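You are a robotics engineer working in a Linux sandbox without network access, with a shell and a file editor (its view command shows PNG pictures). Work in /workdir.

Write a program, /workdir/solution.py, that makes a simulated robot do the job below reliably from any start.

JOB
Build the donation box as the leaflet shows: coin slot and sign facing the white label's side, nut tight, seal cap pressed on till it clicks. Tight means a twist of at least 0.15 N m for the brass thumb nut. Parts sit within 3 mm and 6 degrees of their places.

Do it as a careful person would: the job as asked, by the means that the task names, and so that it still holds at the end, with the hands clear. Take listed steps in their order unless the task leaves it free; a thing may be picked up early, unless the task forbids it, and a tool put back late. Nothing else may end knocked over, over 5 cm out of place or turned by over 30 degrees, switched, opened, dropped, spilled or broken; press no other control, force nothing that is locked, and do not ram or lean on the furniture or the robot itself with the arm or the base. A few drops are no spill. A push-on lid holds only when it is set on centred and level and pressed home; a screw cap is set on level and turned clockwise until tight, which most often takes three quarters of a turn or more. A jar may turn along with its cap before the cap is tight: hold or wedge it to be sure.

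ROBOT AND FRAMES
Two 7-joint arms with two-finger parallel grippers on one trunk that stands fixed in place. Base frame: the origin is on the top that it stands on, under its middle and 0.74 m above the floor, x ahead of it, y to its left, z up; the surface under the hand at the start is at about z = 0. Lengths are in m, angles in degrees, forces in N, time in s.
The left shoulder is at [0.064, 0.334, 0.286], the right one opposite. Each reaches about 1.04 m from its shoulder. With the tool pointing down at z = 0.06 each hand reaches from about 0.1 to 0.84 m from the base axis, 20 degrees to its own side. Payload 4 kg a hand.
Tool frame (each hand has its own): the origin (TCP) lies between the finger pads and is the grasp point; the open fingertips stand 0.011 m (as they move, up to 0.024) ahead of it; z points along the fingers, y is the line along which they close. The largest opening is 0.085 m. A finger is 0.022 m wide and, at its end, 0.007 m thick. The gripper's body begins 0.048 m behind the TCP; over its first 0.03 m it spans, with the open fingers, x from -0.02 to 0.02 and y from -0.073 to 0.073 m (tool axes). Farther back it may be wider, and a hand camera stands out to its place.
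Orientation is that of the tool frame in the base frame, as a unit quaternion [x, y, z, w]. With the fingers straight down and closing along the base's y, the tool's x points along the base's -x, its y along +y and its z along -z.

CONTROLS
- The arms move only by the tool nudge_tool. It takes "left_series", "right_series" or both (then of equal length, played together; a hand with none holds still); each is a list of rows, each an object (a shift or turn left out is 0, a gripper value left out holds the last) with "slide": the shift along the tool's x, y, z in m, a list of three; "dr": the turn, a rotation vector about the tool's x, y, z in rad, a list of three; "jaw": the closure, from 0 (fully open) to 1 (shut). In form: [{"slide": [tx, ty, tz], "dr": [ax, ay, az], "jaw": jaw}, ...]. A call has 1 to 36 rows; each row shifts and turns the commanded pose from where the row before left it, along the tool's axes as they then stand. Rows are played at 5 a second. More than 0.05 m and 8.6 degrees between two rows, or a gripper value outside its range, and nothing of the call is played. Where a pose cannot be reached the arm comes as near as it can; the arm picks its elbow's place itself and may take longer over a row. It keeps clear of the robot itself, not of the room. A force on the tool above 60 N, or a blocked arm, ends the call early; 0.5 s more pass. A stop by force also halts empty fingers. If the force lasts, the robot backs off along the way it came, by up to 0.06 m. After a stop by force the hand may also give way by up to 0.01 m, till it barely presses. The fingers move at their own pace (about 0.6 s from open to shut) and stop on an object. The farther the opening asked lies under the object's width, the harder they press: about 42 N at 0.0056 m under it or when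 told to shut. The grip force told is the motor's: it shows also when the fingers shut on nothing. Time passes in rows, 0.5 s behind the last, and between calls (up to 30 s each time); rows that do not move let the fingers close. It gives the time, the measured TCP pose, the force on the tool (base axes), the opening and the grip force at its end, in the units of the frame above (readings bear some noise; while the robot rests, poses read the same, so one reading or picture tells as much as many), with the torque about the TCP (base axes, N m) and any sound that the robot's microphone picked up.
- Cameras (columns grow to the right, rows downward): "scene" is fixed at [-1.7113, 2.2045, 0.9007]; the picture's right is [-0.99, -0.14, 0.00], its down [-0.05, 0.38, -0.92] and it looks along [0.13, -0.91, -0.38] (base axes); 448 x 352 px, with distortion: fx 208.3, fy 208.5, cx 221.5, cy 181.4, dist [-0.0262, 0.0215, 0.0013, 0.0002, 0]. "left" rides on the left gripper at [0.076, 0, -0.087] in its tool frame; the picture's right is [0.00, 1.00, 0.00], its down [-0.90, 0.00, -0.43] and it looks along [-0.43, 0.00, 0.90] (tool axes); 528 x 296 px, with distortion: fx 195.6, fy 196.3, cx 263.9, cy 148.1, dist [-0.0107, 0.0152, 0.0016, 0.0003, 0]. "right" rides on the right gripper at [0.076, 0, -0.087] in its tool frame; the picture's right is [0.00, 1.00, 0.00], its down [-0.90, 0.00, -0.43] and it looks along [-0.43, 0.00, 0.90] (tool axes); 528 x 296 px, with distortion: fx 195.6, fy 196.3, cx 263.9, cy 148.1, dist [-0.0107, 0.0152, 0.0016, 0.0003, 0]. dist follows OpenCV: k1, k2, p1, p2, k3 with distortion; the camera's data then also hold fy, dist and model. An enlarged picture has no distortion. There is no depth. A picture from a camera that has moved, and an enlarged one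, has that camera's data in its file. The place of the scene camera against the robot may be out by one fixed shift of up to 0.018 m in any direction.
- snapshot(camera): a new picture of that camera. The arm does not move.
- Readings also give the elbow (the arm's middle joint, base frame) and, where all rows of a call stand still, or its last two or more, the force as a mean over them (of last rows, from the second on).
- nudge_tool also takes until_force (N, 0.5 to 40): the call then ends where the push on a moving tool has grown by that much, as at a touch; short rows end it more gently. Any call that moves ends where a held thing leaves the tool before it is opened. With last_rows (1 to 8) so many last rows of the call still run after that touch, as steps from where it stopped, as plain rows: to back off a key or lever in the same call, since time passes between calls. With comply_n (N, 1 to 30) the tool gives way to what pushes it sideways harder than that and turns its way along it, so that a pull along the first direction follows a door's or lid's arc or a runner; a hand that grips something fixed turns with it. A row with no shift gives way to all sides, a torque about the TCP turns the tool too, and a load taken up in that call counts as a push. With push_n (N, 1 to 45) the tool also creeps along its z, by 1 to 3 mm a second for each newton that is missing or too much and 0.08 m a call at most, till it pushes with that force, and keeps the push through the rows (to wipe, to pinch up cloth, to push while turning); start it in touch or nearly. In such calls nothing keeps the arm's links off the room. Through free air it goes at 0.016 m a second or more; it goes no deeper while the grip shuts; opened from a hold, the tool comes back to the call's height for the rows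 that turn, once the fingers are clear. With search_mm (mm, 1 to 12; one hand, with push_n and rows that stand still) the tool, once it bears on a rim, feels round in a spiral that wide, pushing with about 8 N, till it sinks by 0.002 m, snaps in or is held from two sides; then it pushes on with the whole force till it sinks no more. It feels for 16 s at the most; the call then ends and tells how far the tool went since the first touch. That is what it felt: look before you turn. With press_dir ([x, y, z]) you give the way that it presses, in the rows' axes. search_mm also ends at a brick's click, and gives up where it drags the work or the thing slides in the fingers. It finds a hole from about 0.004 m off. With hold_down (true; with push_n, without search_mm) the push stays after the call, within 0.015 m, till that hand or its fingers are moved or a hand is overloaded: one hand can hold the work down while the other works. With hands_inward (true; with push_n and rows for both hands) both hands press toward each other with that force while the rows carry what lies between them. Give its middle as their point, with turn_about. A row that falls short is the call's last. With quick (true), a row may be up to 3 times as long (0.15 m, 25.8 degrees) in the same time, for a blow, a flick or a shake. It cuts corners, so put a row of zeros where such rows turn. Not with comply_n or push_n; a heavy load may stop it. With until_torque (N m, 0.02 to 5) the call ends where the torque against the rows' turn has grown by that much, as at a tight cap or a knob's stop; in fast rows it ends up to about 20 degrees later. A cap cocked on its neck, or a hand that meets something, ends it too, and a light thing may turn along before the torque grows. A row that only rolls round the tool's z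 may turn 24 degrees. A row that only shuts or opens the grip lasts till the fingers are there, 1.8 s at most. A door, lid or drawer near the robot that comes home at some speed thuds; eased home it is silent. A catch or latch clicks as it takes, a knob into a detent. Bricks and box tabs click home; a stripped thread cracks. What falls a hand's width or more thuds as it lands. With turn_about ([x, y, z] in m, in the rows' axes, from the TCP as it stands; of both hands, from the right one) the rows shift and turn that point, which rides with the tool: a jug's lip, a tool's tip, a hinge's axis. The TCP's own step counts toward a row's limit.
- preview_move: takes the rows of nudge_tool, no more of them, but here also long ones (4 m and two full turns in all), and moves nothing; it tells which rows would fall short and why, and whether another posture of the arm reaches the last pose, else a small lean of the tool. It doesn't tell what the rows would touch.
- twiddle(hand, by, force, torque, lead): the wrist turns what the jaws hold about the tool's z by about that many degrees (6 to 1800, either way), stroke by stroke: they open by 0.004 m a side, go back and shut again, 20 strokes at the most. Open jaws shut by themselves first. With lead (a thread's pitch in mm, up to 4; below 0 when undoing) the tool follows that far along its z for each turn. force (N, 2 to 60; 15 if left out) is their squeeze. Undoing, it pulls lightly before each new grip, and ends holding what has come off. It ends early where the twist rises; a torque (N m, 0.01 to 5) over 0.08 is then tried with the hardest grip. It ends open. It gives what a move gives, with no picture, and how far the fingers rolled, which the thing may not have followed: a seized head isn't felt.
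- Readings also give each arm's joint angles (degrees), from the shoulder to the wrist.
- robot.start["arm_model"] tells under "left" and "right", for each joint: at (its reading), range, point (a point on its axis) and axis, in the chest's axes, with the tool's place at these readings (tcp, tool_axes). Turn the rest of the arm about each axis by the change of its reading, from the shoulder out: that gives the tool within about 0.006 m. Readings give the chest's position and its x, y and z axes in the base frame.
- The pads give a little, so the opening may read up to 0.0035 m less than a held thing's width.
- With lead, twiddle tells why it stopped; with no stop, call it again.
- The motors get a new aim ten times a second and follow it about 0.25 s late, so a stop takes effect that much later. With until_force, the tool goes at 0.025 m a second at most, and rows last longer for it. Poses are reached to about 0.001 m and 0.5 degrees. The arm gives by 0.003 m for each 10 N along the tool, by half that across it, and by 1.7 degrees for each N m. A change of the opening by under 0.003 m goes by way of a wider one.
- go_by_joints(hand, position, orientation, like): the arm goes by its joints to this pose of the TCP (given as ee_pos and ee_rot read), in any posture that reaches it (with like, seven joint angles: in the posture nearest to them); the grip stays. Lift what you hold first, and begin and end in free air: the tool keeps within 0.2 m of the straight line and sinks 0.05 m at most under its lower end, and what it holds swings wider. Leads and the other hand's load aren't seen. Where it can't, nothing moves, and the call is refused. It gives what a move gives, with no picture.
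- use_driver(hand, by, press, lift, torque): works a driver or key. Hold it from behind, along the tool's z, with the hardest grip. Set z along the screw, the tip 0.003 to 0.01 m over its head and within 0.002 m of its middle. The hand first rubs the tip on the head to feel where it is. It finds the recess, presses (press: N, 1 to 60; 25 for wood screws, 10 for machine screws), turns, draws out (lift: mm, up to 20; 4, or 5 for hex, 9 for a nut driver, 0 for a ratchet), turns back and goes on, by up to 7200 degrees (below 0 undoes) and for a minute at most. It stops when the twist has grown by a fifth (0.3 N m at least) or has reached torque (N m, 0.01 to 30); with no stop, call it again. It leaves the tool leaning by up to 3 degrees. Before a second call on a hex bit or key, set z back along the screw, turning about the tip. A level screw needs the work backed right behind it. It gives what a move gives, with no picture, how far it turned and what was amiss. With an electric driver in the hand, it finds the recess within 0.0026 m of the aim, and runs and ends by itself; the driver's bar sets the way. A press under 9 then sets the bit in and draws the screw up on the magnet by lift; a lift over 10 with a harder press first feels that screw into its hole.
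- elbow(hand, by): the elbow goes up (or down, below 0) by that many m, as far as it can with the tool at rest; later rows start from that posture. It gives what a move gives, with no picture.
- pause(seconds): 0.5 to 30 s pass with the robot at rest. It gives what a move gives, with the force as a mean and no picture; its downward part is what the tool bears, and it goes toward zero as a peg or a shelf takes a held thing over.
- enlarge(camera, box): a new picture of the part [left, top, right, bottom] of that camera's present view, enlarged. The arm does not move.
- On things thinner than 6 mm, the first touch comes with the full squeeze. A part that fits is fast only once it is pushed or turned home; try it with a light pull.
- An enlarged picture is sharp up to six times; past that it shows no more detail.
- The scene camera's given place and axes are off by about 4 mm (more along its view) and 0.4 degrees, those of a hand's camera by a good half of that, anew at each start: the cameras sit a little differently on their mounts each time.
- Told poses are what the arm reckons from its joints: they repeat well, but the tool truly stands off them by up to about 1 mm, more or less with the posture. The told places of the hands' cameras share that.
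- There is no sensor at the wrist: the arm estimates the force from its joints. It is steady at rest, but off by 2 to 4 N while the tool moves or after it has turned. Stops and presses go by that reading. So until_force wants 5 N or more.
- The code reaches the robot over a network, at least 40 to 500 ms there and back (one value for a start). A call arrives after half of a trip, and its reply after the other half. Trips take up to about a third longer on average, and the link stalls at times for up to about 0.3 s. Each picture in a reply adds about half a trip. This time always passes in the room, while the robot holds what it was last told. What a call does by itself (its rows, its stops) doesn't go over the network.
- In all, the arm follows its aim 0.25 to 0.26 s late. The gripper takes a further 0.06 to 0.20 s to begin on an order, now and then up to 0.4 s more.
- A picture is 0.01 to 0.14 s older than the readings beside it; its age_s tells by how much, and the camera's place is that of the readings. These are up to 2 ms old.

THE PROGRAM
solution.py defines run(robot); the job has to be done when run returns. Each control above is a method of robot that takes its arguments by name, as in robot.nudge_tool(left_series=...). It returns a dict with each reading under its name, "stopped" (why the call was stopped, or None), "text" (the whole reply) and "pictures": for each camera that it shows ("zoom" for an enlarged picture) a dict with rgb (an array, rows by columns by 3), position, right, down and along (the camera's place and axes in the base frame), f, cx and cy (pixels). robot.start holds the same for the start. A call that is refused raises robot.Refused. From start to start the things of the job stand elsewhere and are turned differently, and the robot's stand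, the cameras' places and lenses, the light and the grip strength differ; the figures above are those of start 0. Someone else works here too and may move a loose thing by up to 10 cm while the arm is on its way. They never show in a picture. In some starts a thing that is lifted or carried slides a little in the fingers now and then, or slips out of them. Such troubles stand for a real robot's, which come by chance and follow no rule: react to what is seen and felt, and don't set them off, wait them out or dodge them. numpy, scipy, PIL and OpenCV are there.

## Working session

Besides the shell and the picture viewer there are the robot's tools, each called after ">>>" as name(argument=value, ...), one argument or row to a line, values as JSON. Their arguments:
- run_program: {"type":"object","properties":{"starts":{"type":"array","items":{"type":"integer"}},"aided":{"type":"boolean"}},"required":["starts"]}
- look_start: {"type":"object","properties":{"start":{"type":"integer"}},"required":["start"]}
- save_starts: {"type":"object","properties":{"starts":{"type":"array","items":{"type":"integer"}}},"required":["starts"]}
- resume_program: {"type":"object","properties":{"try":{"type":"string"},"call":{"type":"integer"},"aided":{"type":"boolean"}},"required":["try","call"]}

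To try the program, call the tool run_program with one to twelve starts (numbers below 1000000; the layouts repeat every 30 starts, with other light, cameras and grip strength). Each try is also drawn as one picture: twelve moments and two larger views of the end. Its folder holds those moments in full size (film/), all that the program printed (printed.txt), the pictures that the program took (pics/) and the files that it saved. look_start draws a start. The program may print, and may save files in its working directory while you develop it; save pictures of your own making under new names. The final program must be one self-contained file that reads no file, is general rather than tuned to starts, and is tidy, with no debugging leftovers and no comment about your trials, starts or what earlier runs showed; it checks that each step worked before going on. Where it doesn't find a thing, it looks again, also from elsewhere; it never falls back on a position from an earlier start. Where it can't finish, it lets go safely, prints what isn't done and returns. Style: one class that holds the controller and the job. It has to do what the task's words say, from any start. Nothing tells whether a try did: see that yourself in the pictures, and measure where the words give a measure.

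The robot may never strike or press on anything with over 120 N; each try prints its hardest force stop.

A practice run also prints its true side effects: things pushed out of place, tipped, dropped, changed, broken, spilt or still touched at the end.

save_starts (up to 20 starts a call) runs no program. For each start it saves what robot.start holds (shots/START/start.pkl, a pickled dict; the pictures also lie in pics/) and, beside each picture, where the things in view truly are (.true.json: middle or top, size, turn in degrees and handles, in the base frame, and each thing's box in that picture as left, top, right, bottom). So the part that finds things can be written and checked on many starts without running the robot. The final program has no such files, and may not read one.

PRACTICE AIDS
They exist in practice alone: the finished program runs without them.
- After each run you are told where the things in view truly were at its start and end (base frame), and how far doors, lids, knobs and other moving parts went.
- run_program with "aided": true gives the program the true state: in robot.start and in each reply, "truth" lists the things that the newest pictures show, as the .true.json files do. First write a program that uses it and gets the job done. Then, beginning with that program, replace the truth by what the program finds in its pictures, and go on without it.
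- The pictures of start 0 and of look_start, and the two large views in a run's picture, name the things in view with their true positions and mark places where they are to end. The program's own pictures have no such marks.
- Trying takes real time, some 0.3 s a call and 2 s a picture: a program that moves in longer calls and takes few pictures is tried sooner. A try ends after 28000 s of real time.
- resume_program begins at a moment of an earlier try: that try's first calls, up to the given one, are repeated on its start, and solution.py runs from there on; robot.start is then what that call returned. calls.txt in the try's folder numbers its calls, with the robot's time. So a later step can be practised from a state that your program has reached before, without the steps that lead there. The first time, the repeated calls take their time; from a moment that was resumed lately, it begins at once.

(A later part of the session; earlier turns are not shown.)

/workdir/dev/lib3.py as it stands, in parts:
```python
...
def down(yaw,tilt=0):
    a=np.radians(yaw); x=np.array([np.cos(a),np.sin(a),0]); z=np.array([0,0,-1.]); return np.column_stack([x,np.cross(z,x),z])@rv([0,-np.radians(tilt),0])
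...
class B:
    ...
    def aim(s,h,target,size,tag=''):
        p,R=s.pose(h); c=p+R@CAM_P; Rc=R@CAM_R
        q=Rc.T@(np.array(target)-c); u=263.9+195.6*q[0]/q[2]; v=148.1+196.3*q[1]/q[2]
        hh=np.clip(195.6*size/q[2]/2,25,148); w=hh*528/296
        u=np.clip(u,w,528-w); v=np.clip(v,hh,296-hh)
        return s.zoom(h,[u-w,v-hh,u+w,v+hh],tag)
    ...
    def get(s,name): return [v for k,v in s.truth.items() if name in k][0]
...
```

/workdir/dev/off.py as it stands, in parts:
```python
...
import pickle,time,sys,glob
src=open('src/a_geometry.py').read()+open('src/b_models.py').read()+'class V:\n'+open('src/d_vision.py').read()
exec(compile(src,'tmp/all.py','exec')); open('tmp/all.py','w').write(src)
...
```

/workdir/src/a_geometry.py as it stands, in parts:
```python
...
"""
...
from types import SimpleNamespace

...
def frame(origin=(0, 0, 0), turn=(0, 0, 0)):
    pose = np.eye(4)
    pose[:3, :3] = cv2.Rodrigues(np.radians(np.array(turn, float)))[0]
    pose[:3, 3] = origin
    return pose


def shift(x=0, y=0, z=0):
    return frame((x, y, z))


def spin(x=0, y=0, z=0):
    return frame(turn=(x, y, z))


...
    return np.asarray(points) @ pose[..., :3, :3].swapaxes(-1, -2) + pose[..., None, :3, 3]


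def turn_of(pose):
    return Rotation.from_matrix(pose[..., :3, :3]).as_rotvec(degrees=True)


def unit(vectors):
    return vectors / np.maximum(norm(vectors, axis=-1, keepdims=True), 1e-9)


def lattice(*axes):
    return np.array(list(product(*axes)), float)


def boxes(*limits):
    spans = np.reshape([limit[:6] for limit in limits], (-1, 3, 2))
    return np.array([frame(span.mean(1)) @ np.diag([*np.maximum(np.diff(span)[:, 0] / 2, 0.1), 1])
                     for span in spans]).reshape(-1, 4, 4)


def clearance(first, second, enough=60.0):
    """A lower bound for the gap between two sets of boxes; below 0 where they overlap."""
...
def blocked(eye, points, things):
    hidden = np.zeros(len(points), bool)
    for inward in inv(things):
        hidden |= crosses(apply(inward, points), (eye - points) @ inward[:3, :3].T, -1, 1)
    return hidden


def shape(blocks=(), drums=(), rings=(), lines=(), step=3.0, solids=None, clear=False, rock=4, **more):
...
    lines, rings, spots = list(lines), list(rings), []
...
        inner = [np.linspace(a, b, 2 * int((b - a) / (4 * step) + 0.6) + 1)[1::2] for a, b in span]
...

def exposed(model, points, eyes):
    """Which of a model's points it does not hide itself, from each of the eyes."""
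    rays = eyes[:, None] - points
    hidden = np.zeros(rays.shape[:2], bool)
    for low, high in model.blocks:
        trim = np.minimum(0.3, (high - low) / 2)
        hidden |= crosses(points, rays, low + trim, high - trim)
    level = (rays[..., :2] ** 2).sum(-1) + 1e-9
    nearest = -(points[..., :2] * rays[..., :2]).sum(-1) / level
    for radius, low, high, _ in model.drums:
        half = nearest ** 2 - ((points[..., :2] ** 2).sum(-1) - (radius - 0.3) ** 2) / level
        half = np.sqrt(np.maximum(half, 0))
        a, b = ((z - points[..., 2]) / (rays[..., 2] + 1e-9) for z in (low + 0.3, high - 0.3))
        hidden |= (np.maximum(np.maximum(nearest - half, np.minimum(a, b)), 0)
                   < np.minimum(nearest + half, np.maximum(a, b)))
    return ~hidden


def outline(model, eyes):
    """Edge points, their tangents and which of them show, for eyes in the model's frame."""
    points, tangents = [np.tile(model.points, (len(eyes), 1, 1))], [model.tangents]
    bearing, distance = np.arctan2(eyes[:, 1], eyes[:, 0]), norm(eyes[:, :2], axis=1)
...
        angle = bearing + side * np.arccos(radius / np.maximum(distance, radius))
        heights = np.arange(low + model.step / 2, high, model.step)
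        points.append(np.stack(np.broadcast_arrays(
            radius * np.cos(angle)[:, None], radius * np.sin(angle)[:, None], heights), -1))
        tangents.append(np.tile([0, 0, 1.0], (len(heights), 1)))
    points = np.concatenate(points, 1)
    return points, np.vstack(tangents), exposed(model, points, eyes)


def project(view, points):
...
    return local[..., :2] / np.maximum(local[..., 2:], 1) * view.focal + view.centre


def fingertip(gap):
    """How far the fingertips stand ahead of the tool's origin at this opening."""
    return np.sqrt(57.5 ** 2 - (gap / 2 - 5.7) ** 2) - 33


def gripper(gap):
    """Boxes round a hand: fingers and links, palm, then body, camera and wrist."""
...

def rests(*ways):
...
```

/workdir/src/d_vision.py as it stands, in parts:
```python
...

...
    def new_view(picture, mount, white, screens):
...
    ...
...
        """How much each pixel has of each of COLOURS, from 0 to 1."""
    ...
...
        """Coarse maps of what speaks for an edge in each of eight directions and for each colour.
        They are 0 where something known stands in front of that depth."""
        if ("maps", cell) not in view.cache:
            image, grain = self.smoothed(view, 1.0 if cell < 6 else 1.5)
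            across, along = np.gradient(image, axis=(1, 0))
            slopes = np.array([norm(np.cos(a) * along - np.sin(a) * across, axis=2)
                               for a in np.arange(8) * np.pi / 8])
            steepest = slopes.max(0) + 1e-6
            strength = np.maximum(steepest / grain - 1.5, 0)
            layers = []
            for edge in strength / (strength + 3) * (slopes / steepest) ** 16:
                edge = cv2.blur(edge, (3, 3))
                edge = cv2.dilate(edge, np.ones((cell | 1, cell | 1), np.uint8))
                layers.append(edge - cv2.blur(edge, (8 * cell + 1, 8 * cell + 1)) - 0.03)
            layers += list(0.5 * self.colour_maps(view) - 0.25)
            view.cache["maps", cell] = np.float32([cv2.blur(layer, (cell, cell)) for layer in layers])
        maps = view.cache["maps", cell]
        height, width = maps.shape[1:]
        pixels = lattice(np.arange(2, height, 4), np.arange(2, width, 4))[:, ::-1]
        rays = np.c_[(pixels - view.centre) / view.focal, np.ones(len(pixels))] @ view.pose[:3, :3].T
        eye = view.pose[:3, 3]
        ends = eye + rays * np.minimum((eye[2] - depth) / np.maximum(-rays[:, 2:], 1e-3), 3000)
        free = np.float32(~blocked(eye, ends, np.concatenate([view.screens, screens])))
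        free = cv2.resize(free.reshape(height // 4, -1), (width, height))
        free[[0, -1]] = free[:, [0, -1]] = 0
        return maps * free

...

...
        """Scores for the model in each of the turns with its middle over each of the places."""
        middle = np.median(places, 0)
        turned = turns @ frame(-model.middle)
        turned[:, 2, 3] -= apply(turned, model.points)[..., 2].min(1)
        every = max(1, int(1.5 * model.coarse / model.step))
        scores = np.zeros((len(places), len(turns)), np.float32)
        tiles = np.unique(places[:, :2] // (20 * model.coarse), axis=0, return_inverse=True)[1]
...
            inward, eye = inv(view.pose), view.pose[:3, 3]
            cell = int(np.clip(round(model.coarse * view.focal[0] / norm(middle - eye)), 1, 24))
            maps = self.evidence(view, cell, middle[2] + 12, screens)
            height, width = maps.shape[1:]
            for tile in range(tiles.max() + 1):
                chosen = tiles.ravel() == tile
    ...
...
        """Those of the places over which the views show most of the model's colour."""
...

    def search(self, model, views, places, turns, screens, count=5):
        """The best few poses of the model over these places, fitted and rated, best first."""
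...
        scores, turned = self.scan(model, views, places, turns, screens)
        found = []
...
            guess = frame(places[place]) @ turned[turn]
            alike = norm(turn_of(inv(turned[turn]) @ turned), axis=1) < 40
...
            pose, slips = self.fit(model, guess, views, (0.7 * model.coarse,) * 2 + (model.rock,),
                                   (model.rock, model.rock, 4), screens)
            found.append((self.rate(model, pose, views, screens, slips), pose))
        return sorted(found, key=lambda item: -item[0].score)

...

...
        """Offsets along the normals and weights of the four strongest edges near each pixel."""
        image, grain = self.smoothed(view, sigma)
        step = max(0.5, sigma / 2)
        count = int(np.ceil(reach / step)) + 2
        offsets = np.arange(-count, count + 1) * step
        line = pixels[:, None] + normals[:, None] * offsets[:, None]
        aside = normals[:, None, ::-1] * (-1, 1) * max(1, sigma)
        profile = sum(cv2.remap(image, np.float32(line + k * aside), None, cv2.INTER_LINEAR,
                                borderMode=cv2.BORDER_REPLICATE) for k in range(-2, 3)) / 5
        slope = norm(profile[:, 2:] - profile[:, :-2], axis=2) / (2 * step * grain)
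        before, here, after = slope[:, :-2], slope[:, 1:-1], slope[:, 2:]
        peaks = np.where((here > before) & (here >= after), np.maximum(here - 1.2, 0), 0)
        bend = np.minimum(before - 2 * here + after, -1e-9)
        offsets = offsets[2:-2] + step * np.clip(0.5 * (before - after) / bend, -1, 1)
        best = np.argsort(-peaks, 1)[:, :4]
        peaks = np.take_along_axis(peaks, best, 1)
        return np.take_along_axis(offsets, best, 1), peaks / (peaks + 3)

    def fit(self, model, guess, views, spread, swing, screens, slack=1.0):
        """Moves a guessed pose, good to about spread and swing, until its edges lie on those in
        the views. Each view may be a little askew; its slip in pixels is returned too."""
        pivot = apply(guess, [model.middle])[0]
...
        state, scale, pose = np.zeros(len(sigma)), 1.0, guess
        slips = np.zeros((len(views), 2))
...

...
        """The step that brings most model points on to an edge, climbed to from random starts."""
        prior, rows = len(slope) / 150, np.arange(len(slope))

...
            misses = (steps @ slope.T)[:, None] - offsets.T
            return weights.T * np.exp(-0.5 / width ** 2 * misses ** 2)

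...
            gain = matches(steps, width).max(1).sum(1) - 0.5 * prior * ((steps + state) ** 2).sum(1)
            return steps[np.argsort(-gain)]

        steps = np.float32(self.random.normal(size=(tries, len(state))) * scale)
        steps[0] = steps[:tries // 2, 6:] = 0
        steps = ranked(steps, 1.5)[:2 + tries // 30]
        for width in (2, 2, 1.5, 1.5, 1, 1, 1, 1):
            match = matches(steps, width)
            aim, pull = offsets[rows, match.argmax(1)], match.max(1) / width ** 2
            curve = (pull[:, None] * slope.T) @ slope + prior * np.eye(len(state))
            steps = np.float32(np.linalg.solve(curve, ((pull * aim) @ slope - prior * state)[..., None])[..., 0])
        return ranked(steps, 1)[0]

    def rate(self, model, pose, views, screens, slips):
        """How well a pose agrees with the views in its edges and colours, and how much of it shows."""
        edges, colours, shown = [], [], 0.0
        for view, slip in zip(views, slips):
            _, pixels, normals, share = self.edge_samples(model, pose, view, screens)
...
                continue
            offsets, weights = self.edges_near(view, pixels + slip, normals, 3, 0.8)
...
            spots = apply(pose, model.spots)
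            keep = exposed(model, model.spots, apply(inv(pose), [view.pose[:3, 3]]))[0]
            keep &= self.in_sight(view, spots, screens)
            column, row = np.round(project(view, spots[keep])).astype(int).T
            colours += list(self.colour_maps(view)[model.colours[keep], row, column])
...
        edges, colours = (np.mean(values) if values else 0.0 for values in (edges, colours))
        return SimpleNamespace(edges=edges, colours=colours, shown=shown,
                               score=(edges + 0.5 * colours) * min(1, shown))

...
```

>>> run_program(
  starts=[5],
)

```text
start 5: the program ran to its end; ended at 53 s after 26 calls; force stops 0; side effects: none; picture: runs/023_start5/film.png
truly, at the start (base frame, m): donation box base middle [0.3, -0.04, 0.096], turned -90.0 degrees; clear coin case middle [0.355, 0.092, 0.062], turned -84.0 degrees; coin slot lid middle [0.264, -0.26, 0.02], turned 25.0 degrees; appeal sign middle [0.385, -0.24, 0.055], turned -90.0 degrees; red seal cap middle [0.476, 0.055, 0.009], turned 156.0 degrees; donation box leaflet middle [0.602, 0.195, 0.133], turned -90.0 degrees; grey work board middle [0.335, -0.04, 0.011], turned -90.0 degrees
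truly, at the end (base frame, m): donation box base middle [0.3, -0.04, 0.096], turned -90.0 degrees; clear coin case middle [0.355, 0.092, 0.062], turned -84.0 degrees; donation box leaflet middle [0.602, 0.195, 0.133], turned -90.0 degrees; grey work board middle [0.335, -0.04, 0.011], turned -90.0 degrees
-0.07 every row is in reach
[0.3804, -0.0699, 0.3994] None []
-0.05 every row is in reach
[0.3801, -0.0504, 0.4001] None []
-0.04 every row is in reach
[0.3798, -0.0399, 0.4001] None []
-0.032 every row is in reach
[0.3799, -0.0318, 0.3997] None []
-0.028 every row is in reach
[0.38, -0.028, 0.3998] None []
0.0267
0.036
every row is in reach
left hand would fall short: row 1 (row 1: joint 2 at its end (1 is at the shoulder); short by 0.223 m and 0.0 degrees; no clear posture reaches the last pose from here)
clock: 52.2
left_ee_pos: [0.3807, 0.1203, 0.3998]
left_ee_rot: [0.498, 0.502, -0.498, 0.502]
left_wrist_force: [-0.1, 2.3, -3.3]
left_moment: [-0.76, -0.02, 0.1]
left_finger_gap: 0.036
left_grip_force: 0.1
left_joint angles: [-14.9, 24.3, 3.4, 124.9, -75.2, 100.2, -29.3]
left_elbow: [0.2259, 0.38, 0.669]
right_ee_pos: [0.3799, -0.0281, 0.3997]
right_ee_rot: [-0.002, 0.706, 0.708, 0.001]
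right_wrist_force: [-0.7, -2.0, -0.4]
right_moment: [0.06, 0.02, -0.09]
right_finger_gap: 0.0267
right_grip_force: 0.0
right_joint angles: [7.4, 23.2, 11.5, 127.7, -89.5, 95.7, -119.2]
right_elbow: [0.2272, -0.314, 0.6718]
left joints allow a turn about the tool's z of: [200.0, -140.0]
chest position: [-0.0001, 0.0001, 0.2857]
chest axes: [[1.0, 0.0, 0.0], [0.0, 1.0, 0.0], [0.0, 0.0, 1.0]]
```

```bash
cd /workdir; python3 - <<'E'
p='src/a_geometry.py'; s=open(p).read()
s=s.replace('from itertools import product\n','from copy import copy\nfrom itertools import product\n')
s=s.replace('''def apply(pose, points):''','''def down(yaw, lean=0):
    """Fingers down with the camera toward yaw; a lean tips the hand's body toward the camera."""
    return spin(z=yaw) @ spin(x=180) @ spin(y=-lean)


def apply(pose, points):''')
s=s.replace('''def lattice(''','''def angle(first, second):
    return np.degrees(np.arccos(np.clip((unit(first) * unit(second)).sum(-1), -1, 1)))


def lattice(''')
a=s.index('def shape('); b=s.index('def exposed(')
s=s[:a]+'''def shape(blocks=(), drums=(), rings=(), lines=(), step=3.0, solids=None, clear=False, **more):
    """A model from blocks (x0, x1, y0, y1, z0, z1, colour), drums (radius, z0, z1, colour), rings
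    (radius, z) and lines: points along its edges, spots of known colour and boxes round it."""
    lines, rings, spots, edges = list(lines), list(rings), [], []
    for *limits, colour in blocks:
        span = np.reshape(limits, (3, 2))
        corners = sorted(set(product(*span)))
        lines += [(a, b) for a in corners for b in corners if a < b and np.equal(a, b).sum() == 2]
        inner = [np.linspace(a, b, 2 * int((b - a) / (4 * step) + 0.6) + 1)[1::2] for a, b in span]
        for axis, side in product(range(3 if colour else 0), (0, 1)):
            out = np.eye(3)[axis] * (2 * side - 1)
            face = lattice(*inner[:axis], [span[axis, side]], *inner[axis + 1:])
            spots += [(*spot + 0.1 * out, *out, COLOURS.index(colour)) for spot in face]
    for radius, low, high, colour in drums:
        rings += [(radius, low), (radius, high)]
        for turn in np.arange(10 if colour else 0) * np.pi / 5:
            x, y, index = radius * np.cos(turn), radius * np.sin(turn), COLOURS.index(colour)
            spots += [(0.75 * x, 0.75 * y, low, 0, 0, -1, index), (0.75 * x, 0.75 * y, high, 0, 0, 1, index),
                      (x, y, (low + high) / 2, x / radius, y / radius, 0, index)]
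    for a, b in np.array(lines, float).reshape(-1, 2, 3):
        count = int(round(norm(b - a) / step))
        edges += [(a + (b - a) * (i + 0.5) / count, unit(b - a)) for i in range(count)]
    for radius, z in rings:
        for turn in np.linspace(0, 2 * np.pi, max(12, int(6 * radius / step)), endpoint=False):
            c, s = np.cos(turn), np.sin(turn)
            edges.append(((radius * c, radius * s, z), (-s, c, 0)))
    points, tangents = np.array(edges).swapaxes(0, 1)
    spots, span = np.reshape(spots, (-1, 7)), np.array([points.min(0), points.max(0)])
    return SimpleNamespace(
        points=points, tangents=tangents, step=step, drums=drums, clear=clear,
        blocks=[] if clear else [np.reshape(block[:6], (3, 2)).T for block in blocks],
        solids=boxes(*(solids or [*blocks, *[(-r, r, -r, r, a, b) for r, a, b, _ in drums]])),
        spots=spots[:, :3], normals=spots[:, 3:6], colours=spots[:, 6].astype(int),
        corners=lattice(*span.T), middle=span.mean(0), size=np.ptp(span, axis=0).max(),
        **{**dict(colour=None, mark=None, rock=4, round=False, twins=np.eye(4)[None]), **more})


def deviation(model, first, second):
    """The distance and the angle between two poses of a part, whichever of its twins is meant."""
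    distance = norm(apply(first, [model.middle]) - apply(second, [model.middle]))
    if model.round:
        return distance, angle(first[:3, 2], second[:3, 2])
    return distance, norm(turn_of(inv(first) @ second @ model.twins), axis=1).min()


'''+s[b:]
s=s.replace('''    for (radius, low, high, _), side in product(model.drums, (-1, 1)):
        angle = bearing''','''    for (radius, low, high, _), side in product(model.drums, (-1, 1)):
        turn = bearing''').replace('radius * np.cos(angle)[:, None], radius * np.sin(angle)[:, None]','radius * np.cos(turn)[:, None], radius * np.sin(turn)[:, None]')
a=s.index('def rests(')
s=s[:a]+'''def posture(hand, tools):
    """How hard these tool poses are on the arm with its elbow up (infinite where it cannot take
    them), and a box round its forearm in each."""
    shoulder, fingers = np.array([60, 330 * SIDE[hand], 286]), tools[:, :3, 2]
    wrist = tools[:, :3, 3] - 310 * fingers
    span, along = norm(wrist - shoulder, axis=1, keepdims=True), unit(wrist - shoulder)
    aside = unit(np.cross((0, 0, 1), along))
    ahead = (421 ** 2 - 314 ** 2 + span ** 2) / (2 * span)
    elbow = shoulder + ahead * along + np.sqrt(np.maximum(421 ** 2 - ahead ** 2, 1)) * np.cross(along, aside)
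    forearm = unit(wrist - elbow)
    hinge = np.cross(forearm, fingers) + 0.3 * np.cross(np.cross(fingers, aside), fingers)
    used = np.array([np.abs(span[:, 0] - 480) / 240, 110 / norm((wrist - shoulder)[:, :2], axis=1),
                     angle(forearm, fingers) / 114, angle(hinge, aside) / 125,
                     angle(hinge, -tools[:, :3, 1]) / 170])
    limbs = np.tile(np.eye(4), (len(tools), 1, 1))
    limbs[:, :3] = np.stack([190 * forearm, 45 * aside, 45 * np.cross(forearm, aside), (elbow + wrist) / 2], 2)
    return np.where(used.max(0) < 1, (used ** 4 + 6 * used ** 30).sum(0), np.inf), limbs


def between(start, goal, step, long_way=False):
    """Poses from start to goal that lean the tool evenly and turn it about the vertical."""
    leans, yaws = [], []
    for pose in (start, goal):
        leans.append(unit(np.cross((0, 0, -1), pose[:3, 2])) * angle(np.array([0, 0, -1]), pose[:3, 2]))
        level = frame(turn=-leans[-1]) @ pose
        yaws.append(np.degrees(np.arctan2(level[1, 0], level[0, 0])))
    turn = (yaws[1] - yaws[0] + 180) % 360 - 180
    turn -= np.copysign(360, turn) * long_way
    way = goal[:3, 3] - start[:3, 3]
    count = int(max(norm(way) / step, (abs(turn) + norm(leans[1] - leans[0])) / 8)) + 1
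    return np.array([frame(start[:3, 3] + way * t, leans[0] + (leans[1] - leans[0]) * t)
                     @ down(yaws[0] + turn * t) for t in np.arange(1, count + 1) / count])


def turns(*ways):
    """Orientations from (tip about x, range of turns about the vertical, their step)."""
    return np.array([spin(z=yaw) @ spin(x=tip) for tip, span, step in ways
                     for yaw in np.arange(0, span, step)])


def grips(tip, width, opening, leans=(0,), yaws=(0, 180), way=np.eye(4), cost=0.0, back=60):
    """Ways to hold a part with the fingertips at tip; way turns the approach from straight down."""
    return [SimpleNamespace(pose=frame(tip) @ way @ down(yaw, lean) @ shift(z=-fingertip(width)),
                            width=width, opening=opening, cost=cost, back=back)
            for yaw in yaws for lean in leans]


'''
open(p,'w').write(s)
E
cat > src/b_models.py <<'E'
SIDE = {"left": 1, "right": -1}
OTHER = {"left": "right", "right": "left"}
COLOURS = ("teal", "yellow", "red", "dark", "pale", "grey")
ROUND, BELOW, ENDWISE = turns((0, 360, 30)), spin(x=180), spin(y=90) @ spin(z=0)

# A part's origin is the middle of its underside; label, coin slot and print face its -y.
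# colour picks the places to search, coarse is the step of that search, mark is the colour of what
# tells front from back, and sure is the share of its edges that must show for it to count as seen.
# seat is where it ends on its parent, and stops are heights over that at which it is lined up.
MODELS = {
    "board": shape([(-280, 280, -110, 110, 0, 7, "grey")], step=10, solids=[(-280, 280, -110, 110, -9, 6)],
                   clear=False, coarse=20, rock=0.1, sure=0.4, rests=turns((0, 180, 5))),
    "stand": shape([(-34.4, 34.4, -7.7, 7.7, 0, 14, None)]),
    "leaflet": shape([(-210, 210, 0, 305, 0, 0, None), (106, 196, 21, 115, 1, 1, None),
                      (115, 186, 31, 106, 2, 2, "yellow"), (-175, -125, 165, 190, 2, 2, "teal")],
                     lines=[((x, 10, 1), (x, 276, 1)) for x in (-102, 0, 102)]
                     + [((-202, y, 1), (202, y, 1)) for y in (143, 276)], step=12,
                     solids=[(-212, 212, -2, 308, -4, 2), (-212, 212, 95, 220, -165, -4)],
                     coarse=20, rock=0.3, sure=0.38, rests=turns((60, 360, 5))),
    "base": shape([(-55.3, 55.3, -55.3, 55.3, 2.5, 23.4, "teal"), (-36.5, 36.5, -36.5, 36.5, 23.4, 32, "teal"),
                   (-47.2, 47.2, -55.8, -55.8, 4, 21.4, "pale")], [(3.9, 32, 178, None)],
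                  solids=[(-56, 56, -56, 56, 0, 24), (-37, 37, -37, 37, 24, 32), (-4, 4, -4, 4, 32, 178)],
                  colour="teal", mark="pale", coarse=8, sure=0.4, rests=turns((0, 360, 10)),
                  grips=grips((0, 0, 126), 7.8, 40, (0, -20, 20), range(0, 360, 30), back=80)),
    "case": shape([(-40.5, 40.5, -40.5, 40.5, 0, 110, None), (-37.7, 37.7, -37.7, 37.7, 0, 110, None)],
                  solids=[(-40.5, 40.5, y, y + 2.8, 0, 110) for y in (-40.5, 37.7)]
                  + [(x, x + 2.8, -40.5, 40.5, 0, 110) for x in (-40.5, 37.7)],
                  step=4, clear=True, coarse=8, sure=0.3, rests=turns((0, 90, 9), (90, 180, 9)),
                  twins=shift(z=55) @ turns((0, 360, 90), (180, 360, 90)) @ shift(z=-55),
                  parent="base", seat=(0, 0, 24), stops=(180, 24),
                  grips=grips((0, -39.1, 87), 2.8, 30, (-30,))
                  + grips((0, -39.1, 87), 2.8, 30, (-15, 15, 30), cost=0.5)
                  + [grip for x in (-14, 14)
                     for grip in grips((x, -39.1, 94), 2.8, 30, (-55, -45, 45, 55), cost=1)]),
    "lid": shape([(-43, 43, -43, 43, 7, 13, "yellow"), (-36.1, 36.1, -36.1, 36.1, 0, 7, "yellow"),
                  (-19.9, 19.9, -35.5, -19.6, 13, 26, "dark"), (-33.3, 33.3, 26, 38.5, 13, 25.5, "yellow"),
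                  (-30.4, 30.4, 30, 34, 25.5, 25.5, None)], rings=[(4.75, 0), (4.75, 13)], step=2.5,
                 colour="yellow", mark="dark", coarse=6, sure=0.4, rests=turns((0, 360, 10), (180, 360, 10)),
                 parent="base", seat=(0, 0, 127), stops=(76,),
                 grips=grips((0, 1.5, 14.8), 74, 85) + grips((0, 1.5, 18.4), 74, 85, (-20, 20), cost=0.5)
                 + grips((0, 1.5, 21), 74, 85, (-35, 35), cost=1)
                 + grips((0, 0, 5.8), 72.2, 85, yaws=range(0, 360, 90), way=BELOW)
                 + [grip for x in (-1, 1) for grip in grips((20 * x, 0, 6.5), 13, 40, (-30, 0, 30), (90, 270),
                                                            spin(y=90 * x), cost=1)]),
    "nut": shape(drums=[(8.2, 0, 14, "yellow"), (13.4, 14, 25.7, "yellow")], rings=[(4.2, 0), (4.2, 26)],
                 step=1.2, colour="yellow", coarse=3, sure=0.4, round=True, twins=ROUND,
                 rests=turns((0, 1, 1), (180, 1, 1), (90, 360, 15), (70, 360, 15)),
                 parent="base", seat=(0, 0, 147), stops=(55,),
                 grips=grips((0, 0, 16.5), 27, 45, yaws=(0,))
                 + grips((0, 0, 16), 27, 45, (-55, -40, -20, 20, 40, 55), (0,), cost=0.5)
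                 + grips((0, 0, 10), 16.4, 36, (-20, 0, 20), (0,), BELOW)),
    "cap": shape(drums=[(9, 0, 14.8, "red")], rings=[(4.2, 0), (6.15, 18)], solids=[(-9, 9, -9, 9, 0, 18)],
                 step=1.0, colour="red", coarse=2, sure=0.4, round=True, twins=ROUND,
                 rests=turns((0, 1, 1), (180, 1, 1), (90, 360, 15), (25, 360, 45)),
                 parent="base", seat=(0, 0, 168), stops=(34,),
                 grips=grips((0, 0, 4), 18, 36, yaws=(0,)) + grips((0, 0, 9.5), 18, 36, yaws=(0,), cost=1)
                 + grips((0, 0, 5.5), 18, 36, (-25, 25), (0,), cost=0.5)
                 + grips((0, 0, 8.5), 18, 36, (-55, -45, 45, 55), (0,), cost=0.8)
                 + grips((0, 0, 6.5), 18, 36, yaws=(0,), way=BELOW)),
    "sign": shape([(-45, 45, -1.5, 1.5, 26, 96, "pale"), (-30, 30, -1.5, 1.5, 0, 26, None),
                   (-45, 45, -1.7, -1.7, 90, 96, "teal")], step=2.5,
                  mark="teal", coarse=6, sure=0.4, rests=turns((0, 360, 10), (90, 360, 10), (-90, 360, 10)),
                  parent="lid", seat=(0, 32, 13), stops=(36,),
                  grips=grips((0, 0, 72), 3, 24) + grips((0, 0, 72), 3, 24, (-20, 20), cost=0.3)
                  + [grip for x in (-1, 1) for grip in
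                     grips((20 * x, 0, 62), 3, 24, (-30, 0, 30), way=spin(y=90 * x), cost=1)
                     + grips((0, -1.3 * x, 12), 60, 78, yaws=(90, 270), way=spin(x=-90 * x), cost=1)]),
    "fingers": shape(lines=[(np.multiply(a, (1, side, 1)), np.multiply(b, (1, side, 1)))
                            for side in (1, -1) for a, b in (
        ((11, 44.27, -24), (11, 44.27, 8)), ((11, 49.37, -24), (11, 49.37, 8)),
        ((11, 44.3, -26.35), (11, 49.8, -26.35)), ((-8, 42.77, 11.15), (8, 42.77, 11.15)),
        ((-11, 42.77, -20), (-11, 42.77, 7)))], step=1),
}
ORDER = ("case", "lid", "nut", "cap", "sign")
STAND_ON_BOARD = shift(200, 50, 7)
NUT_TIGHT, NUT_PITCH = 140, 1.25

TABLE = boxes((-400, 1200, -1000, 1000, -50, -1))
TRUNK = boxes((-150, 50, -50, 50, 0, 800), (0, 120, 270, 390, 0, 340), (0, 120, -390, -270, 0, 340))
CAMERA = frame((76, 0, -86.8)) @ spin(y=-25.5) @ spin(z=90)
LENS = SimpleNamespace(focal=196, centre=np.array([264, 148]))
HOME_JOINTS = [-9, 0, 0, 87, 0, 93, -80]
# Poses (x, y, z, yaw, lean) from which the left hand looks the table over; mirrored for the right.
FIRST_ROUND = ((360, 380, 420, 90, 0), (240, 160, 380, 90, 0), (380, 0, 380, 90, 0),
               (580, 120, 360, 90, 0), (600, 340, 380, 90, 0), (440, 440, 420, 150, 0))
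SECOND_ROUND = ((380, 520, 420, 20, 0), (330, 200, 400, 0, 0), (440, 20, 400, 30, -15),
                (560, 200, 400, 0, -25), (520, 460, 420, 60, -25))


E
cat > src/c_motion.py <<'E'
class DonationBox:
    """Controls both arms and builds the box. A step that goes wrong raises RuntimeError."""

    def __init__(self, robot):
        self.robot, self.reading, self.heard = robot, robot.start, ""
        self.random = np.random.default_rng(0)
        self.aim = {hand: self.tool(hand) for hand in SIDE}
        self.mount = {hand: np.eye(4) for hand in SIDE}
        self.white = {hand: np.ones(3) for hand in SIDE}
        self.loose = {}  # poses of the things that stand about, the base among them
        self.built = {}  # poses of the fitted parts in the base's frame
        self.held = None  # hand, name, grip and pose in the tool's frame of the part being carried

    # What is where

    def tool(self, hand):
        pose = frame(np.multiply(self.reading[f"{hand}_ee_pos"], 1000))
        pose[:3, :3] = Rotation.from_quat(self.reading[f"{hand}_ee_rot"]).as_matrix()
        return pose

    def gap(self, hand):
        return float(np.clip(self.reading[f"{hand}_finger_gap"] * 1000, 0, 85))

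    def free_hands(self):
        return [hand for hand in SIDE if not (self.held and self.held.hand == hand)]

    def assembly(self):
        if "base" not in self.loose:
            return {}
        return {name: self.loose["base"] @ pose for name, pose in {"base": np.eye(4), **self.built}.items()}

    def placed(self):
        carried = {self.held.name: self.tool(self.held.hand) @ self.held.pose} if self.held else {}
        return {**self.loose, **self.assembly(), **carried}

    def solids(self, *without, poses=None):
        """Boxes round the trunk and all known things but those named."""
        poses = {**self.placed(), **(poses or {})}
        return np.concatenate([TRUNK] + [pose @ MODELS[name].solids
                                         for name, pose in poses.items() if name not in without])

    def screens(self, name, poses=None):
        """Boxes round what can hide a part."""
        return self.solids(name, "board", "case", poses=poses)

    def arm(self, hand):
        tool = self.tool(hand)
        return np.concatenate([tool @ gripper(self.gap(hand)), posture(hand, tool[None])[1]])

    # Moving

    def call(self, name, **arguments):
        try:
            reply = getattr(self.robot, name)(**arguments)
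        except self.robot.Refused as refusal:
            raise RuntimeError(f"{name} was refused: {refusal}") from refusal
        if "left_ee_pos" in reply:
            self.reading = reply
        self.heard += "".join(line for line in reply["text"].splitlines() if "heard" in line)
        return reply

    def rows(self, hand, poses):
        steps = inv(np.concatenate([self.aim[hand][None], poses[:-1]])) @ poses
        return [{"slide": (step[:3, 3] / 1000).tolist(), "dr": np.radians(turn_of(step)).tolist()}
                for step in steps]

    def play(self, hand, rows, **options):
        """Plays rows and tells why they were stopped, if they were. Notices a part that is gone."""
        stopped = None
        while rows and not stopped:
            stopped = self.call("nudge_tool", **{f"{hand}_series": rows[:36]}, **options)["stopped"]
            rows = rows[36:]
        self.aim[hand] = self.tool(hand)
        if self.held and not self.gripping(self.held.hand, self.held.grip):
            name = self.held.name
            self.let_fall()
            raise RuntimeError(f"the {name} has left the fingers")
        return stopped

    def gripping(self, hand, grip):
        return max(1, grip.width - 4.5) < self.gap(hand) < grip.width + 3

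    def let_fall(self):
        """Takes the carried part to be somewhere on the table under the hand."""
        name, self.held, (x, y, _) = self.held.name, None, self.placed()[self.held.name][:3, 3]
        self.loose[name] = shift(x, y)

    def follow(self, hand, poses, **options):
        """Moves through the poses, and tells whether the hand got to the last without a stop."""
        stopped = self.play(hand, self.rows(hand, poses), **options)
        miss = inv(poses[-1]) @ self.aim[hand]
        if not stopped and norm(miss[:3, 3]) < 1.5 and norm(turn_of(miss)) < 0.8:
            self.aim[hand] = poses[-1]
        return not stopped and norm(miss[:3, 3]) < 8 and norm(turn_of(miss)) < 4

    def move(self, hand, goal, step=30, **options):
        return self.follow(hand, between(self.aim[hand], goal, step), **options)

    def settle(self, hand, goal):
        """A short move in free air, corrected by the readings."""
        for _ in range(3):
            if not self.move(hand, goal, 10):
                raise RuntimeError(f"the {hand} hand was held up")
            miss = inv(goal) @ self.tool(hand)
            if norm(miss[:3, 3]) < 0.7 and norm(turn_of(miss)) < 0.5:
                return
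            self.aim[hand] = self.tool(hand)

    def jaws(self, hand, gap):
        self.call("nudge_tool", **{f"{hand}_series": [{"jaw": float(1 - gap / 85)}]})

    def route(self, hand, goal):
        """The lowest clear way up, across and down to a goal, or None."""
        load = self.held if hand not in self.free_hands() else None
        fingers = gripper(self.gap(hand))
        body = np.concatenate([fingers, load.pose @ MODELS[load.name].solids]) if load else fingers
        things = np.concatenate([TABLE, self.solids(load and load.name), self.arm(OTHER[hand])])

        def passable(poses, moving, margin):
            strain, limbs = posture(hand, poses)
            return (np.isfinite(strain).all() and clearance(limbs, things, 1) > 0
                    and clearance(poses[:, None] @ moving, things, margin + 1) > margin)

        def raised(pose, moving, margin):
            options = [pose]
            for lift in (25, 25, 50, 50, 50, 50, 50, 50):
                options.append(shift(z=lift) @ options[-1])
                if not passable(between(options[-2], options[-1], 25), moving, margin):
                    options.pop()
                    break
            return [option for option in options if passable(option[None], body, 18)]

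        if not passable(goal[None], body, 0):
            return None
        start, step = self.aim[hand], 25 if load else 40
        pairs = sorted(product(raised(start, fingers, -3), raised(goal, body, 0)),
                       key=lambda pair: pair[0][2, 3] + pair[1][2, 3])
        for long_way, (first, last) in product((False, True), pairs):
            across = between(first, last, step, long_way)
            if passable(across, body, 18):
                return np.concatenate([between(start, first, step), [first], across, [last],
                                       between(last, goal, step)])
        return None

    def travel(self, hand, goal):
        """Goes to a goal if there is a clear way within reach, and tells whether there was."""
        path = self.route(hand, goal)
        if path is None:
            return False
        outline_rows = self.rows(hand, path[::-(len(path) // 36 + 1)][::-1])
        if "fall short" in self.call("preview_move", **{f"{hand}_series": outline_rows})["text"]:
            return False
        if not self.follow(hand, path):
            raise RuntimeError(f"the {hand} hand was held up on its way")
        return True

    def go(self, hand, goal):
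        if not self.travel(hand, goal):
            raise RuntimeError(f"the {hand} hand has no clear way")

    def rise(self, hand):
        body = self.aim[hand] @ gripper(85)
        lift = 370 - (body[:, 2, 3] - np.abs(body[:, 2, :3]).sum(1)).min()
        if lift > 0:
            self.move(hand, shift(z=lift) @ self.aim[hand], 40)

    def go_home(self, *hands):
        """Parks empty hands high up at their sides, open and with the elbow up."""
        for hand in hands:
            self.rise(hand)
        for hand in sorted(hands, key=lambda hand: -SIDE[hand] * self.tool(hand)[1, 3]):
            home = shift(360, 380 * SIDE[hand], 420) @ down(90 * SIDE[hand])
            if self.gap(hand) < 84:
                self.jaws(hand, 85)
            if norm(self.tool(hand) - home) < 2 and abs(self.reading[f"{hand}_joint angles"][2]) < 15:
                continue
            try:
                self.call("go_by_joints", hand=hand, position=(home[:3, 3] / 1000).tolist(), like=HOME_JOINTS,
                          orientation=Rotation.from_matrix(home[:3, :3]).as_quat().tolist())
                self.aim[hand] = self.tool(hand)
            except RuntimeError:
                self.travel(hand, home)

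E
python3 - <<'E'
p='/workdir/src/d_vision.py'; s=open(p).read()
a=s.index('    @staticmethod\n    def new_view'); b=s.index('    @staticmethod\n    def smoothed')
s=s[:a]+'''    def picture(self, hand, points=None):
        """The whole picture of a hand's camera, or an enlarged one that has these points in it."""
        if points is None:
            picture = self.call("snapshot", camera=hand)["pictures"][hand]
        else:
            lens = SimpleNamespace(pose=self.tool(hand) @ CAMERA @ self.mount[hand], **vars(LENS))
            pixels = np.clip(project(lens, points), 0, 2 * LENS.centre)
            half = LENS.centre * np.clip(((np.ptp(pixels, axis=0) / 2 + 6) / LENS.centre).max(), 0.17, 1)
            middle = np.clip((pixels.min(0) + pixels.max(0)) / 2, half, 2 * LENS.centre - half)
            box = np.round([*middle - half, *middle + half]).astype(int).tolist()
            picture = self.call("enlarge", camera=hand, box=box)["pictures"]["zoom"]
        return picture, np.concatenate([self.arm(hand)[:7], self.arm(OTHER[hand])])

    def view(self, hand, picture, screens):
        """A picture made ready for measuring; screens are the boxes round the arms in it."""
        rgb = picture["rgb"]
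        focal = np.array([picture["f"], picture.get("fy", picture["f"])])
        centre = np.array([picture["cx"], picture["cy"]]) - 0.5
        if "dist" in picture:
            lens = np.array([[focal[0], 0, centre[0]], [0, focal[1], centre[1]], [0, 0, 1]])
            maps = cv2.initUndistortRectifyMap(lens, np.array(picture["dist"]), None, lens,
                                               rgb.shape[1::-1], cv2.CV_32FC1)
            rgb = cv2.remap(rgb, *maps, cv2.INTER_LINEAR, borderMode=cv2.BORDER_REPLICATE)
        pose = frame(np.multiply(picture["position"], 1000))
        axes = np.column_stack([picture[axis] for axis in ("right", "down", "along")])
        pose[:3, :3] = Rotation.from_matrix(axes).as_matrix()
        rgb = np.float32(rgb / self.white[hand])
        mix = np.float32([[0.33, 0.7, 0.35], [0.33, -0.7, 0.35], [0.33, 0, -0.7]])
        return SimpleNamespace(pose=pose @ self.mount[hand], focal=focal, centre=centre, rgb=rgb,
                               channels=rgb @ mix, screens=screens, cache={})

    def look(self, hand, points):
        return self.view(hand, *self.picture(hand, points))

    def calibrate(self, hand):
        """Finds how the camera sits on its mount from where it sees the open fingers."""
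        tool = self.tool(hand)
        view = self.look(hand, apply(tool, 1.05 * MODELS["fingers"].corners))
        view.screens = view.screens[:0]
        fitted, _ = self.fit({"fingers": tool}, [view], (2.5, 2.5, 4), 0.2, tool, slack=0.01)
        if self.rate(fitted, [view]).edges > 0.25:
            self.mount[hand] = inv(view.pose) @ tool @ inv(fitted["fingers"]) @ view.pose

    def balance(self, hand, pictures):
        """Takes the camera's colour cast from the brightest quarter of what it saw."""
        pixels = np.vstack([picture["rgb"][:170].reshape(-1, 3) for picture in pictures])
        least = pixels.min(1)
        bright = pixels[(least >= np.percentile(least, 75)) & (pixels.max(1) < 250)]
        if len(bright):
            self.white[hand] = np.median(bright, 0) / np.median(bright, 0).mean()

'''+s[b:]
a=s.index('    def search('); b=s.index('    def edges_near')
s=s[:a]+'''    def search(self, name, views, places, orientations, count=6):
        """Ratings of the best few poses of a thing over these places, best first."""
        model, screens = MODELS[name], self.screens(name)
        if model.colour:
            places = self.likely_places(model, views, places, screens)
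        scores, turned = self.scan(model, views, places, orientations, screens)
        others, found = np.concatenate([TABLE, self.solids(name)[len(TRUNK):]]), []
        for _ in range(count):
            place, turn = np.unravel_index(scores.argmax(), scores.shape)
            alike = [deviation(model, turned[turn], other)[1] < 35 for other in turned]
            scores[np.ix_(norm(places - places[place], axis=1) < model.size / 3, alike)] = -np.inf
            poses, trued = self.fit({name: frame(places[place]) @ turned[turn]}, views,
                                    (0.7 * model.coarse, 0.7 * model.coarse, model.rock),
                                    (model.rock, model.rock, 4))
            rating = self.rate(poses, trued)
            rating.pose = poses[name]
            rating.good &= clearance(rating.pose @ model.solids, others, 1) > -10
            found.append(rating)
        return sorted(found, key=lambda rating: (not rating.good, -rating.score))

    def edge_samples(self, poses, view):
        """The edge points that a view can show, their pixels and normals, and their share of all."""
        eye, samples, total = view.pose[:3, 3], [], 0
        for name, pose in poses.items():
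            points, tangents, shown = outline(MODELS[name], apply(inv(pose), [eye]))
            both = np.hstack([apply(pose, points[shown]), tangents[shown[0]] @ pose[:3, :3].T])
            samples.append(both[self.in_sight(view, both[:, :3], self.screens(name, poses))])
            total += len(both)
        points, tangents = np.hsplit(np.vstack(samples), 2)
        pixels = project(view, points)
        run = project(view, points + 0.1 * tangents) - pixels
        return points, pixels, unit(run[:, ::-1] * (1, -1)), len(points) / max(total, 1)

    @staticmethod
    def in_sight(view, points, screens):
        pixels, eye = project(view, points), view.pose[:3, 3]
        keep = (pixels > 2).all(1) & (pixels < np.array(view.rgb.shape[1::-1]) - 3).all(1)
        near = points[keep] + 4 * unit(eye - points[keep])
        keep[keep] = ~blocked(eye, near, np.concatenate([view.screens, screens]))
        return keep

'''+s[b:]
a=s.index('    def fit('); b=s.index('    def best_step')
s=s[:a]+'''    def fit(self, guess, views, spread, swing, axes=np.eye(4), slack=1.0):
        """Moves guessed poses as one body until their edges lie on those in the views. The guess is
        good to about spread along and swing about the axes. Each view may be a little askew, and
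        is given back set right."""
        pivot = np.mean([apply(pose, [MODELS[name].middle])[0] for name, pose in guess.items()], 0)
        ranges = np.array([norm(view.pose[:3, 3] - pivot) for view in views])
        askew = slack * np.maximum(0.5, 0.004 * ranges) * [view.focal[0] for view in views] / ranges
        sigma = np.r_[np.broadcast_to(spread, 3), np.broadcast_to(swing, 3), np.repeat(askew, 2)]
        state, scale, axes = np.zeros(len(sigma)), 1.0, axes[:3, :3]
        poses, middle, trued = guess, pivot, [copy(view) for view in views]
        for level in range(7):
            terms, finest = [], True
            for index, view in enumerate(trued):
                points, pixels, normals, _ = self.edge_samples(poses, view)
                if len(points) < 5:
                    continue
                local = apply(inv(view.pose), points)
                gain = normals * view.focal / local[:, 2:]
                gain = np.c_[gain, -(gain * local[:, :2]).sum(1) / local[:, 2]] @ view.pose[:3, :3].T
                slope = np.zeros((len(points), len(sigma)))
                slope[:, :6] = np.c_[gain @ axes, np.radians(np.cross(points - middle, gain)) @ axes]
                slope[:, 6 + 2 * index:8 + 2 * index] = normals
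                slope *= sigma
                doubt = scale * np.sqrt((slope ** 2).sum(1).mean())
                width = max(0.8, doubt / 4)
                finest &= doubt < 1.5
                offsets, weights = self.edges_near(view, pixels, normals, max(3, 2.5 * doubt),
                                                   np.clip(width / 2.5, 0.8, 3))
                terms.append((slope / width, offsets / width, weights))
            if not terms:
                break
            state += self.best_step(*(np.float32(np.vstack(term)) for term in zip(*terms)), state, scale,
                                    500 if level < 2 else 50)
            change = state * sigma
            middle = pivot + axes @ change[:3]
            motion = frame(middle, axes @ change[3:6]) @ frame(-pivot)
            poses = {name: motion @ pose for name, pose in guess.items()}
            for view, original, slip in zip(trued, views, change[6:].reshape(-1, 2)):
                view.centre = original.centre + slip
            if finest:
                break
            scale /= 2.5
        return poses, trued

'''+s[b:]
a=s.index('    def rate(')
s=s[:a]+'''    def rate(self, poses, views):
        """How well poses agree with the views: in their edges, their colours and their marks."""
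        edges, spots, shown = [], [np.zeros((0, 3))], 0.0
        for view in views:
            _, pixels, normals, share = self.edge_samples(poses, view)
            if len(pixels) < 5:
                continue
            offsets, weights = self.edges_near(view, pixels, normals, 3, 0.8)
            edges += list((weights * np.exp(-0.5 * offsets ** 2)).max(1))
            shown += share
            for name, pose in poses.items():
                model = MODELS[name]
                eye, points = apply(inv(pose), [view.pose[:3, 3]]), apply(pose, model.spots)
                facing = (unit(eye - model.spots) * model.normals).sum(1) - 0.15
                keep = (facing > 0) & exposed(model, model.spots, eye)[0]
                keep &= self.in_sight(view, points, self.screens(name, poses))
                column, row = np.round(project(view, points[keep])).astype(int).T
                spots.append(np.c_[self.colour_maps(view)[model.colours[keep], row, column], facing[keep],
                                   np.array(COLOURS)[model.colours[keep]] == model.mark])
        match, weight, marked = np.vstack(spots).T
        edges = np.mean(edges) if edges else 0.0
        colours = (match @ weight + 0.7) / (weight.sum() + 1)
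        marks = (match - 0.5) @ (weight * marked) / (weight @ marked + 1)
        good = edges > min(MODELS[name].sure for name in poses) and colours > 0.55 and shown > 0.15
        return SimpleNamespace(edges=edges, colours=colours, marks=marks, shown=shown, good=good,
                               score=(edges + 0.5 * colours + 0.3 * marks) * min(1, 2 * shown))

    def resting_places(self, name, near, reach):
        """A grid of places round a point: on the table or the board, and on top of what is there."""
        steps = np.arange(-reach, reach + 1, MODELS[name].coarse)
        ground = lattice(near[0] + steps, near[1] + steps, [0])
        ground = ground[(ground[:, 0] > -100) & (ground[:, 0] < 950)]
        places = [ground.copy()]
        for other, pose in self.placed().items():
            for solid in pose @ MODELS[other].solids if other not in (name, "leaflet") else ():
                top = solid[2, 3] + np.abs(solid[2, :3]).sum()
                over = blocked(np.array([*solid[:2, 3], 2e4]), ground, solid[None])
                if other == "board":
                    places[0][over, 2] = 7
                elif name in ORDER:
                    places.append(ground[over] + (0, 0, top))
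        if name in ORDER and "base" in self.loose and norm(self.loose["base"][:2, 3] - near[:2]) < reach + 40:
            places.append(apply(self.loose["base"], lattice([-3, 3], [-3, 3], range(24, 180, 4))))
        return np.vstack(places)

'''
s=s.replace('def scan(self, model, views, places, turns, screens):','def scan(self, model, views, places, orientations, screens):').replace('in each of the turns with','in each orientation with').replace('turned = turns @','turned = orientations @').replace('len(places), len(turns))','len(places), len(turned))')
s=s.replace('''        """Coarse maps of what''','''        """Coarse maps of what''')
open(p,'w').write(s)
E
```

```text
(no output)
```

```bash
cd /workdir; wc -l src/*; grep -n "    def " src/c_motion.py src/d_vision.py | cut -c1-130
```

```text
  235 src/a_geometry.py
   89 src/b_models.py
  183 src/c_motion.py
  334 src/d_vision.py
  841 total
src/c_motion.py:4:    def __init__(self, robot):
src/c_motion.py:16:    def tool(self, hand):
src/c_motion.py:21:    def gap(self, hand):
src/c_motion.py:24:    def free_hands(self):
src/c_motion.py:27:    def assembly(self):
src/c_motion.py:32:    def placed(self):
src/c_motion.py:36:    def solids(self, *without, poses=None):
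src/c_motion.py:42:    def screens(self, name, poses=None):
src/c_motion.py:46:    def arm(self, hand):
src/c_motion.py:52:    def call(self, name, **arguments):
src/c_motion.py:62:    def rows(self, hand, poses):
src/c_motion.py:67:    def play(self, hand, rows, **options):
src/c_motion.py:80:    def gripping(self, hand, grip):
src/c_motion.py:83:    def let_fall(self):
src/c_motion.py:88:    def follow(self, hand, poses, **options):
src/c_motion.py:96:    def move(self, hand, goal, step=30, **options):
src/c_motion.py:99:    def settle(self, hand, goal):
src/c_motion.py:109:    def jaws(self, hand, gap):
src/c_motion.py:112:    def route(self, hand, goal):
src/c_motion.py:119:        def passable(poses, moving, margin):
src/c_motion.py:124:        def raised(pose, moving, margin):
src/c_motion.py:145:    def travel(self, hand, goal):
src/c_motion.py:157:    def go(self, hand, goal):
src/c_motion.py:161:    def rise(self, hand):
src/c_motion.py:167:    def go_home(self, *hands):
src/d_vision.py:3:    def picture(self, hand, points=None):
src/d_vision.py:16:    def view(self, hand, picture, screens):
src/d_vision.py:34:    def look(self, hand, points):
src/d_vision.py:37:    def calibrate(self, hand):
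src/d_vision.py:46:    def balance(self, hand, pictures):
src/d_vision.py:55:    def smoothed(view, sigma):
src/d_vision.py:65:    def colour_maps(view):
src/d_vision.py:82:    def evidence(self, view, cell, depth, screens):
src/d_vision.py:112:    def scan(self, model, views, places, orientations, screens):
src/d_vision.py:153:    def likely_places(self, model, views, places, screens):
src/d_vision.py:164:    def search(self, name, views, places, orientations, count=6):
src/d_vision.py:184:    def edge_samples(self, poses, view):
src/d_vision.py:198:    def in_sight(view, points, screens):
src/d_vision.py:205:    def edges_near(self, view, pixels, normals, reach, sigma):
src/d_vision.py:224:    def fit(self, guess, views, spread, swing, axes=np.eye(4), slack=1.0):
src/d_vision.py:268:    def best_step(self, slope, offsets, weights, state, scale, tries):
src/d_vision.py:272:        def matches(steps, width):
src/d_vision.py:276:        def ranked(steps, width):
src/d_vision.py:290:    def rate(self, poses, views):
src/d_vision.py:317:    def resting_places(self, name, near, reach):
```

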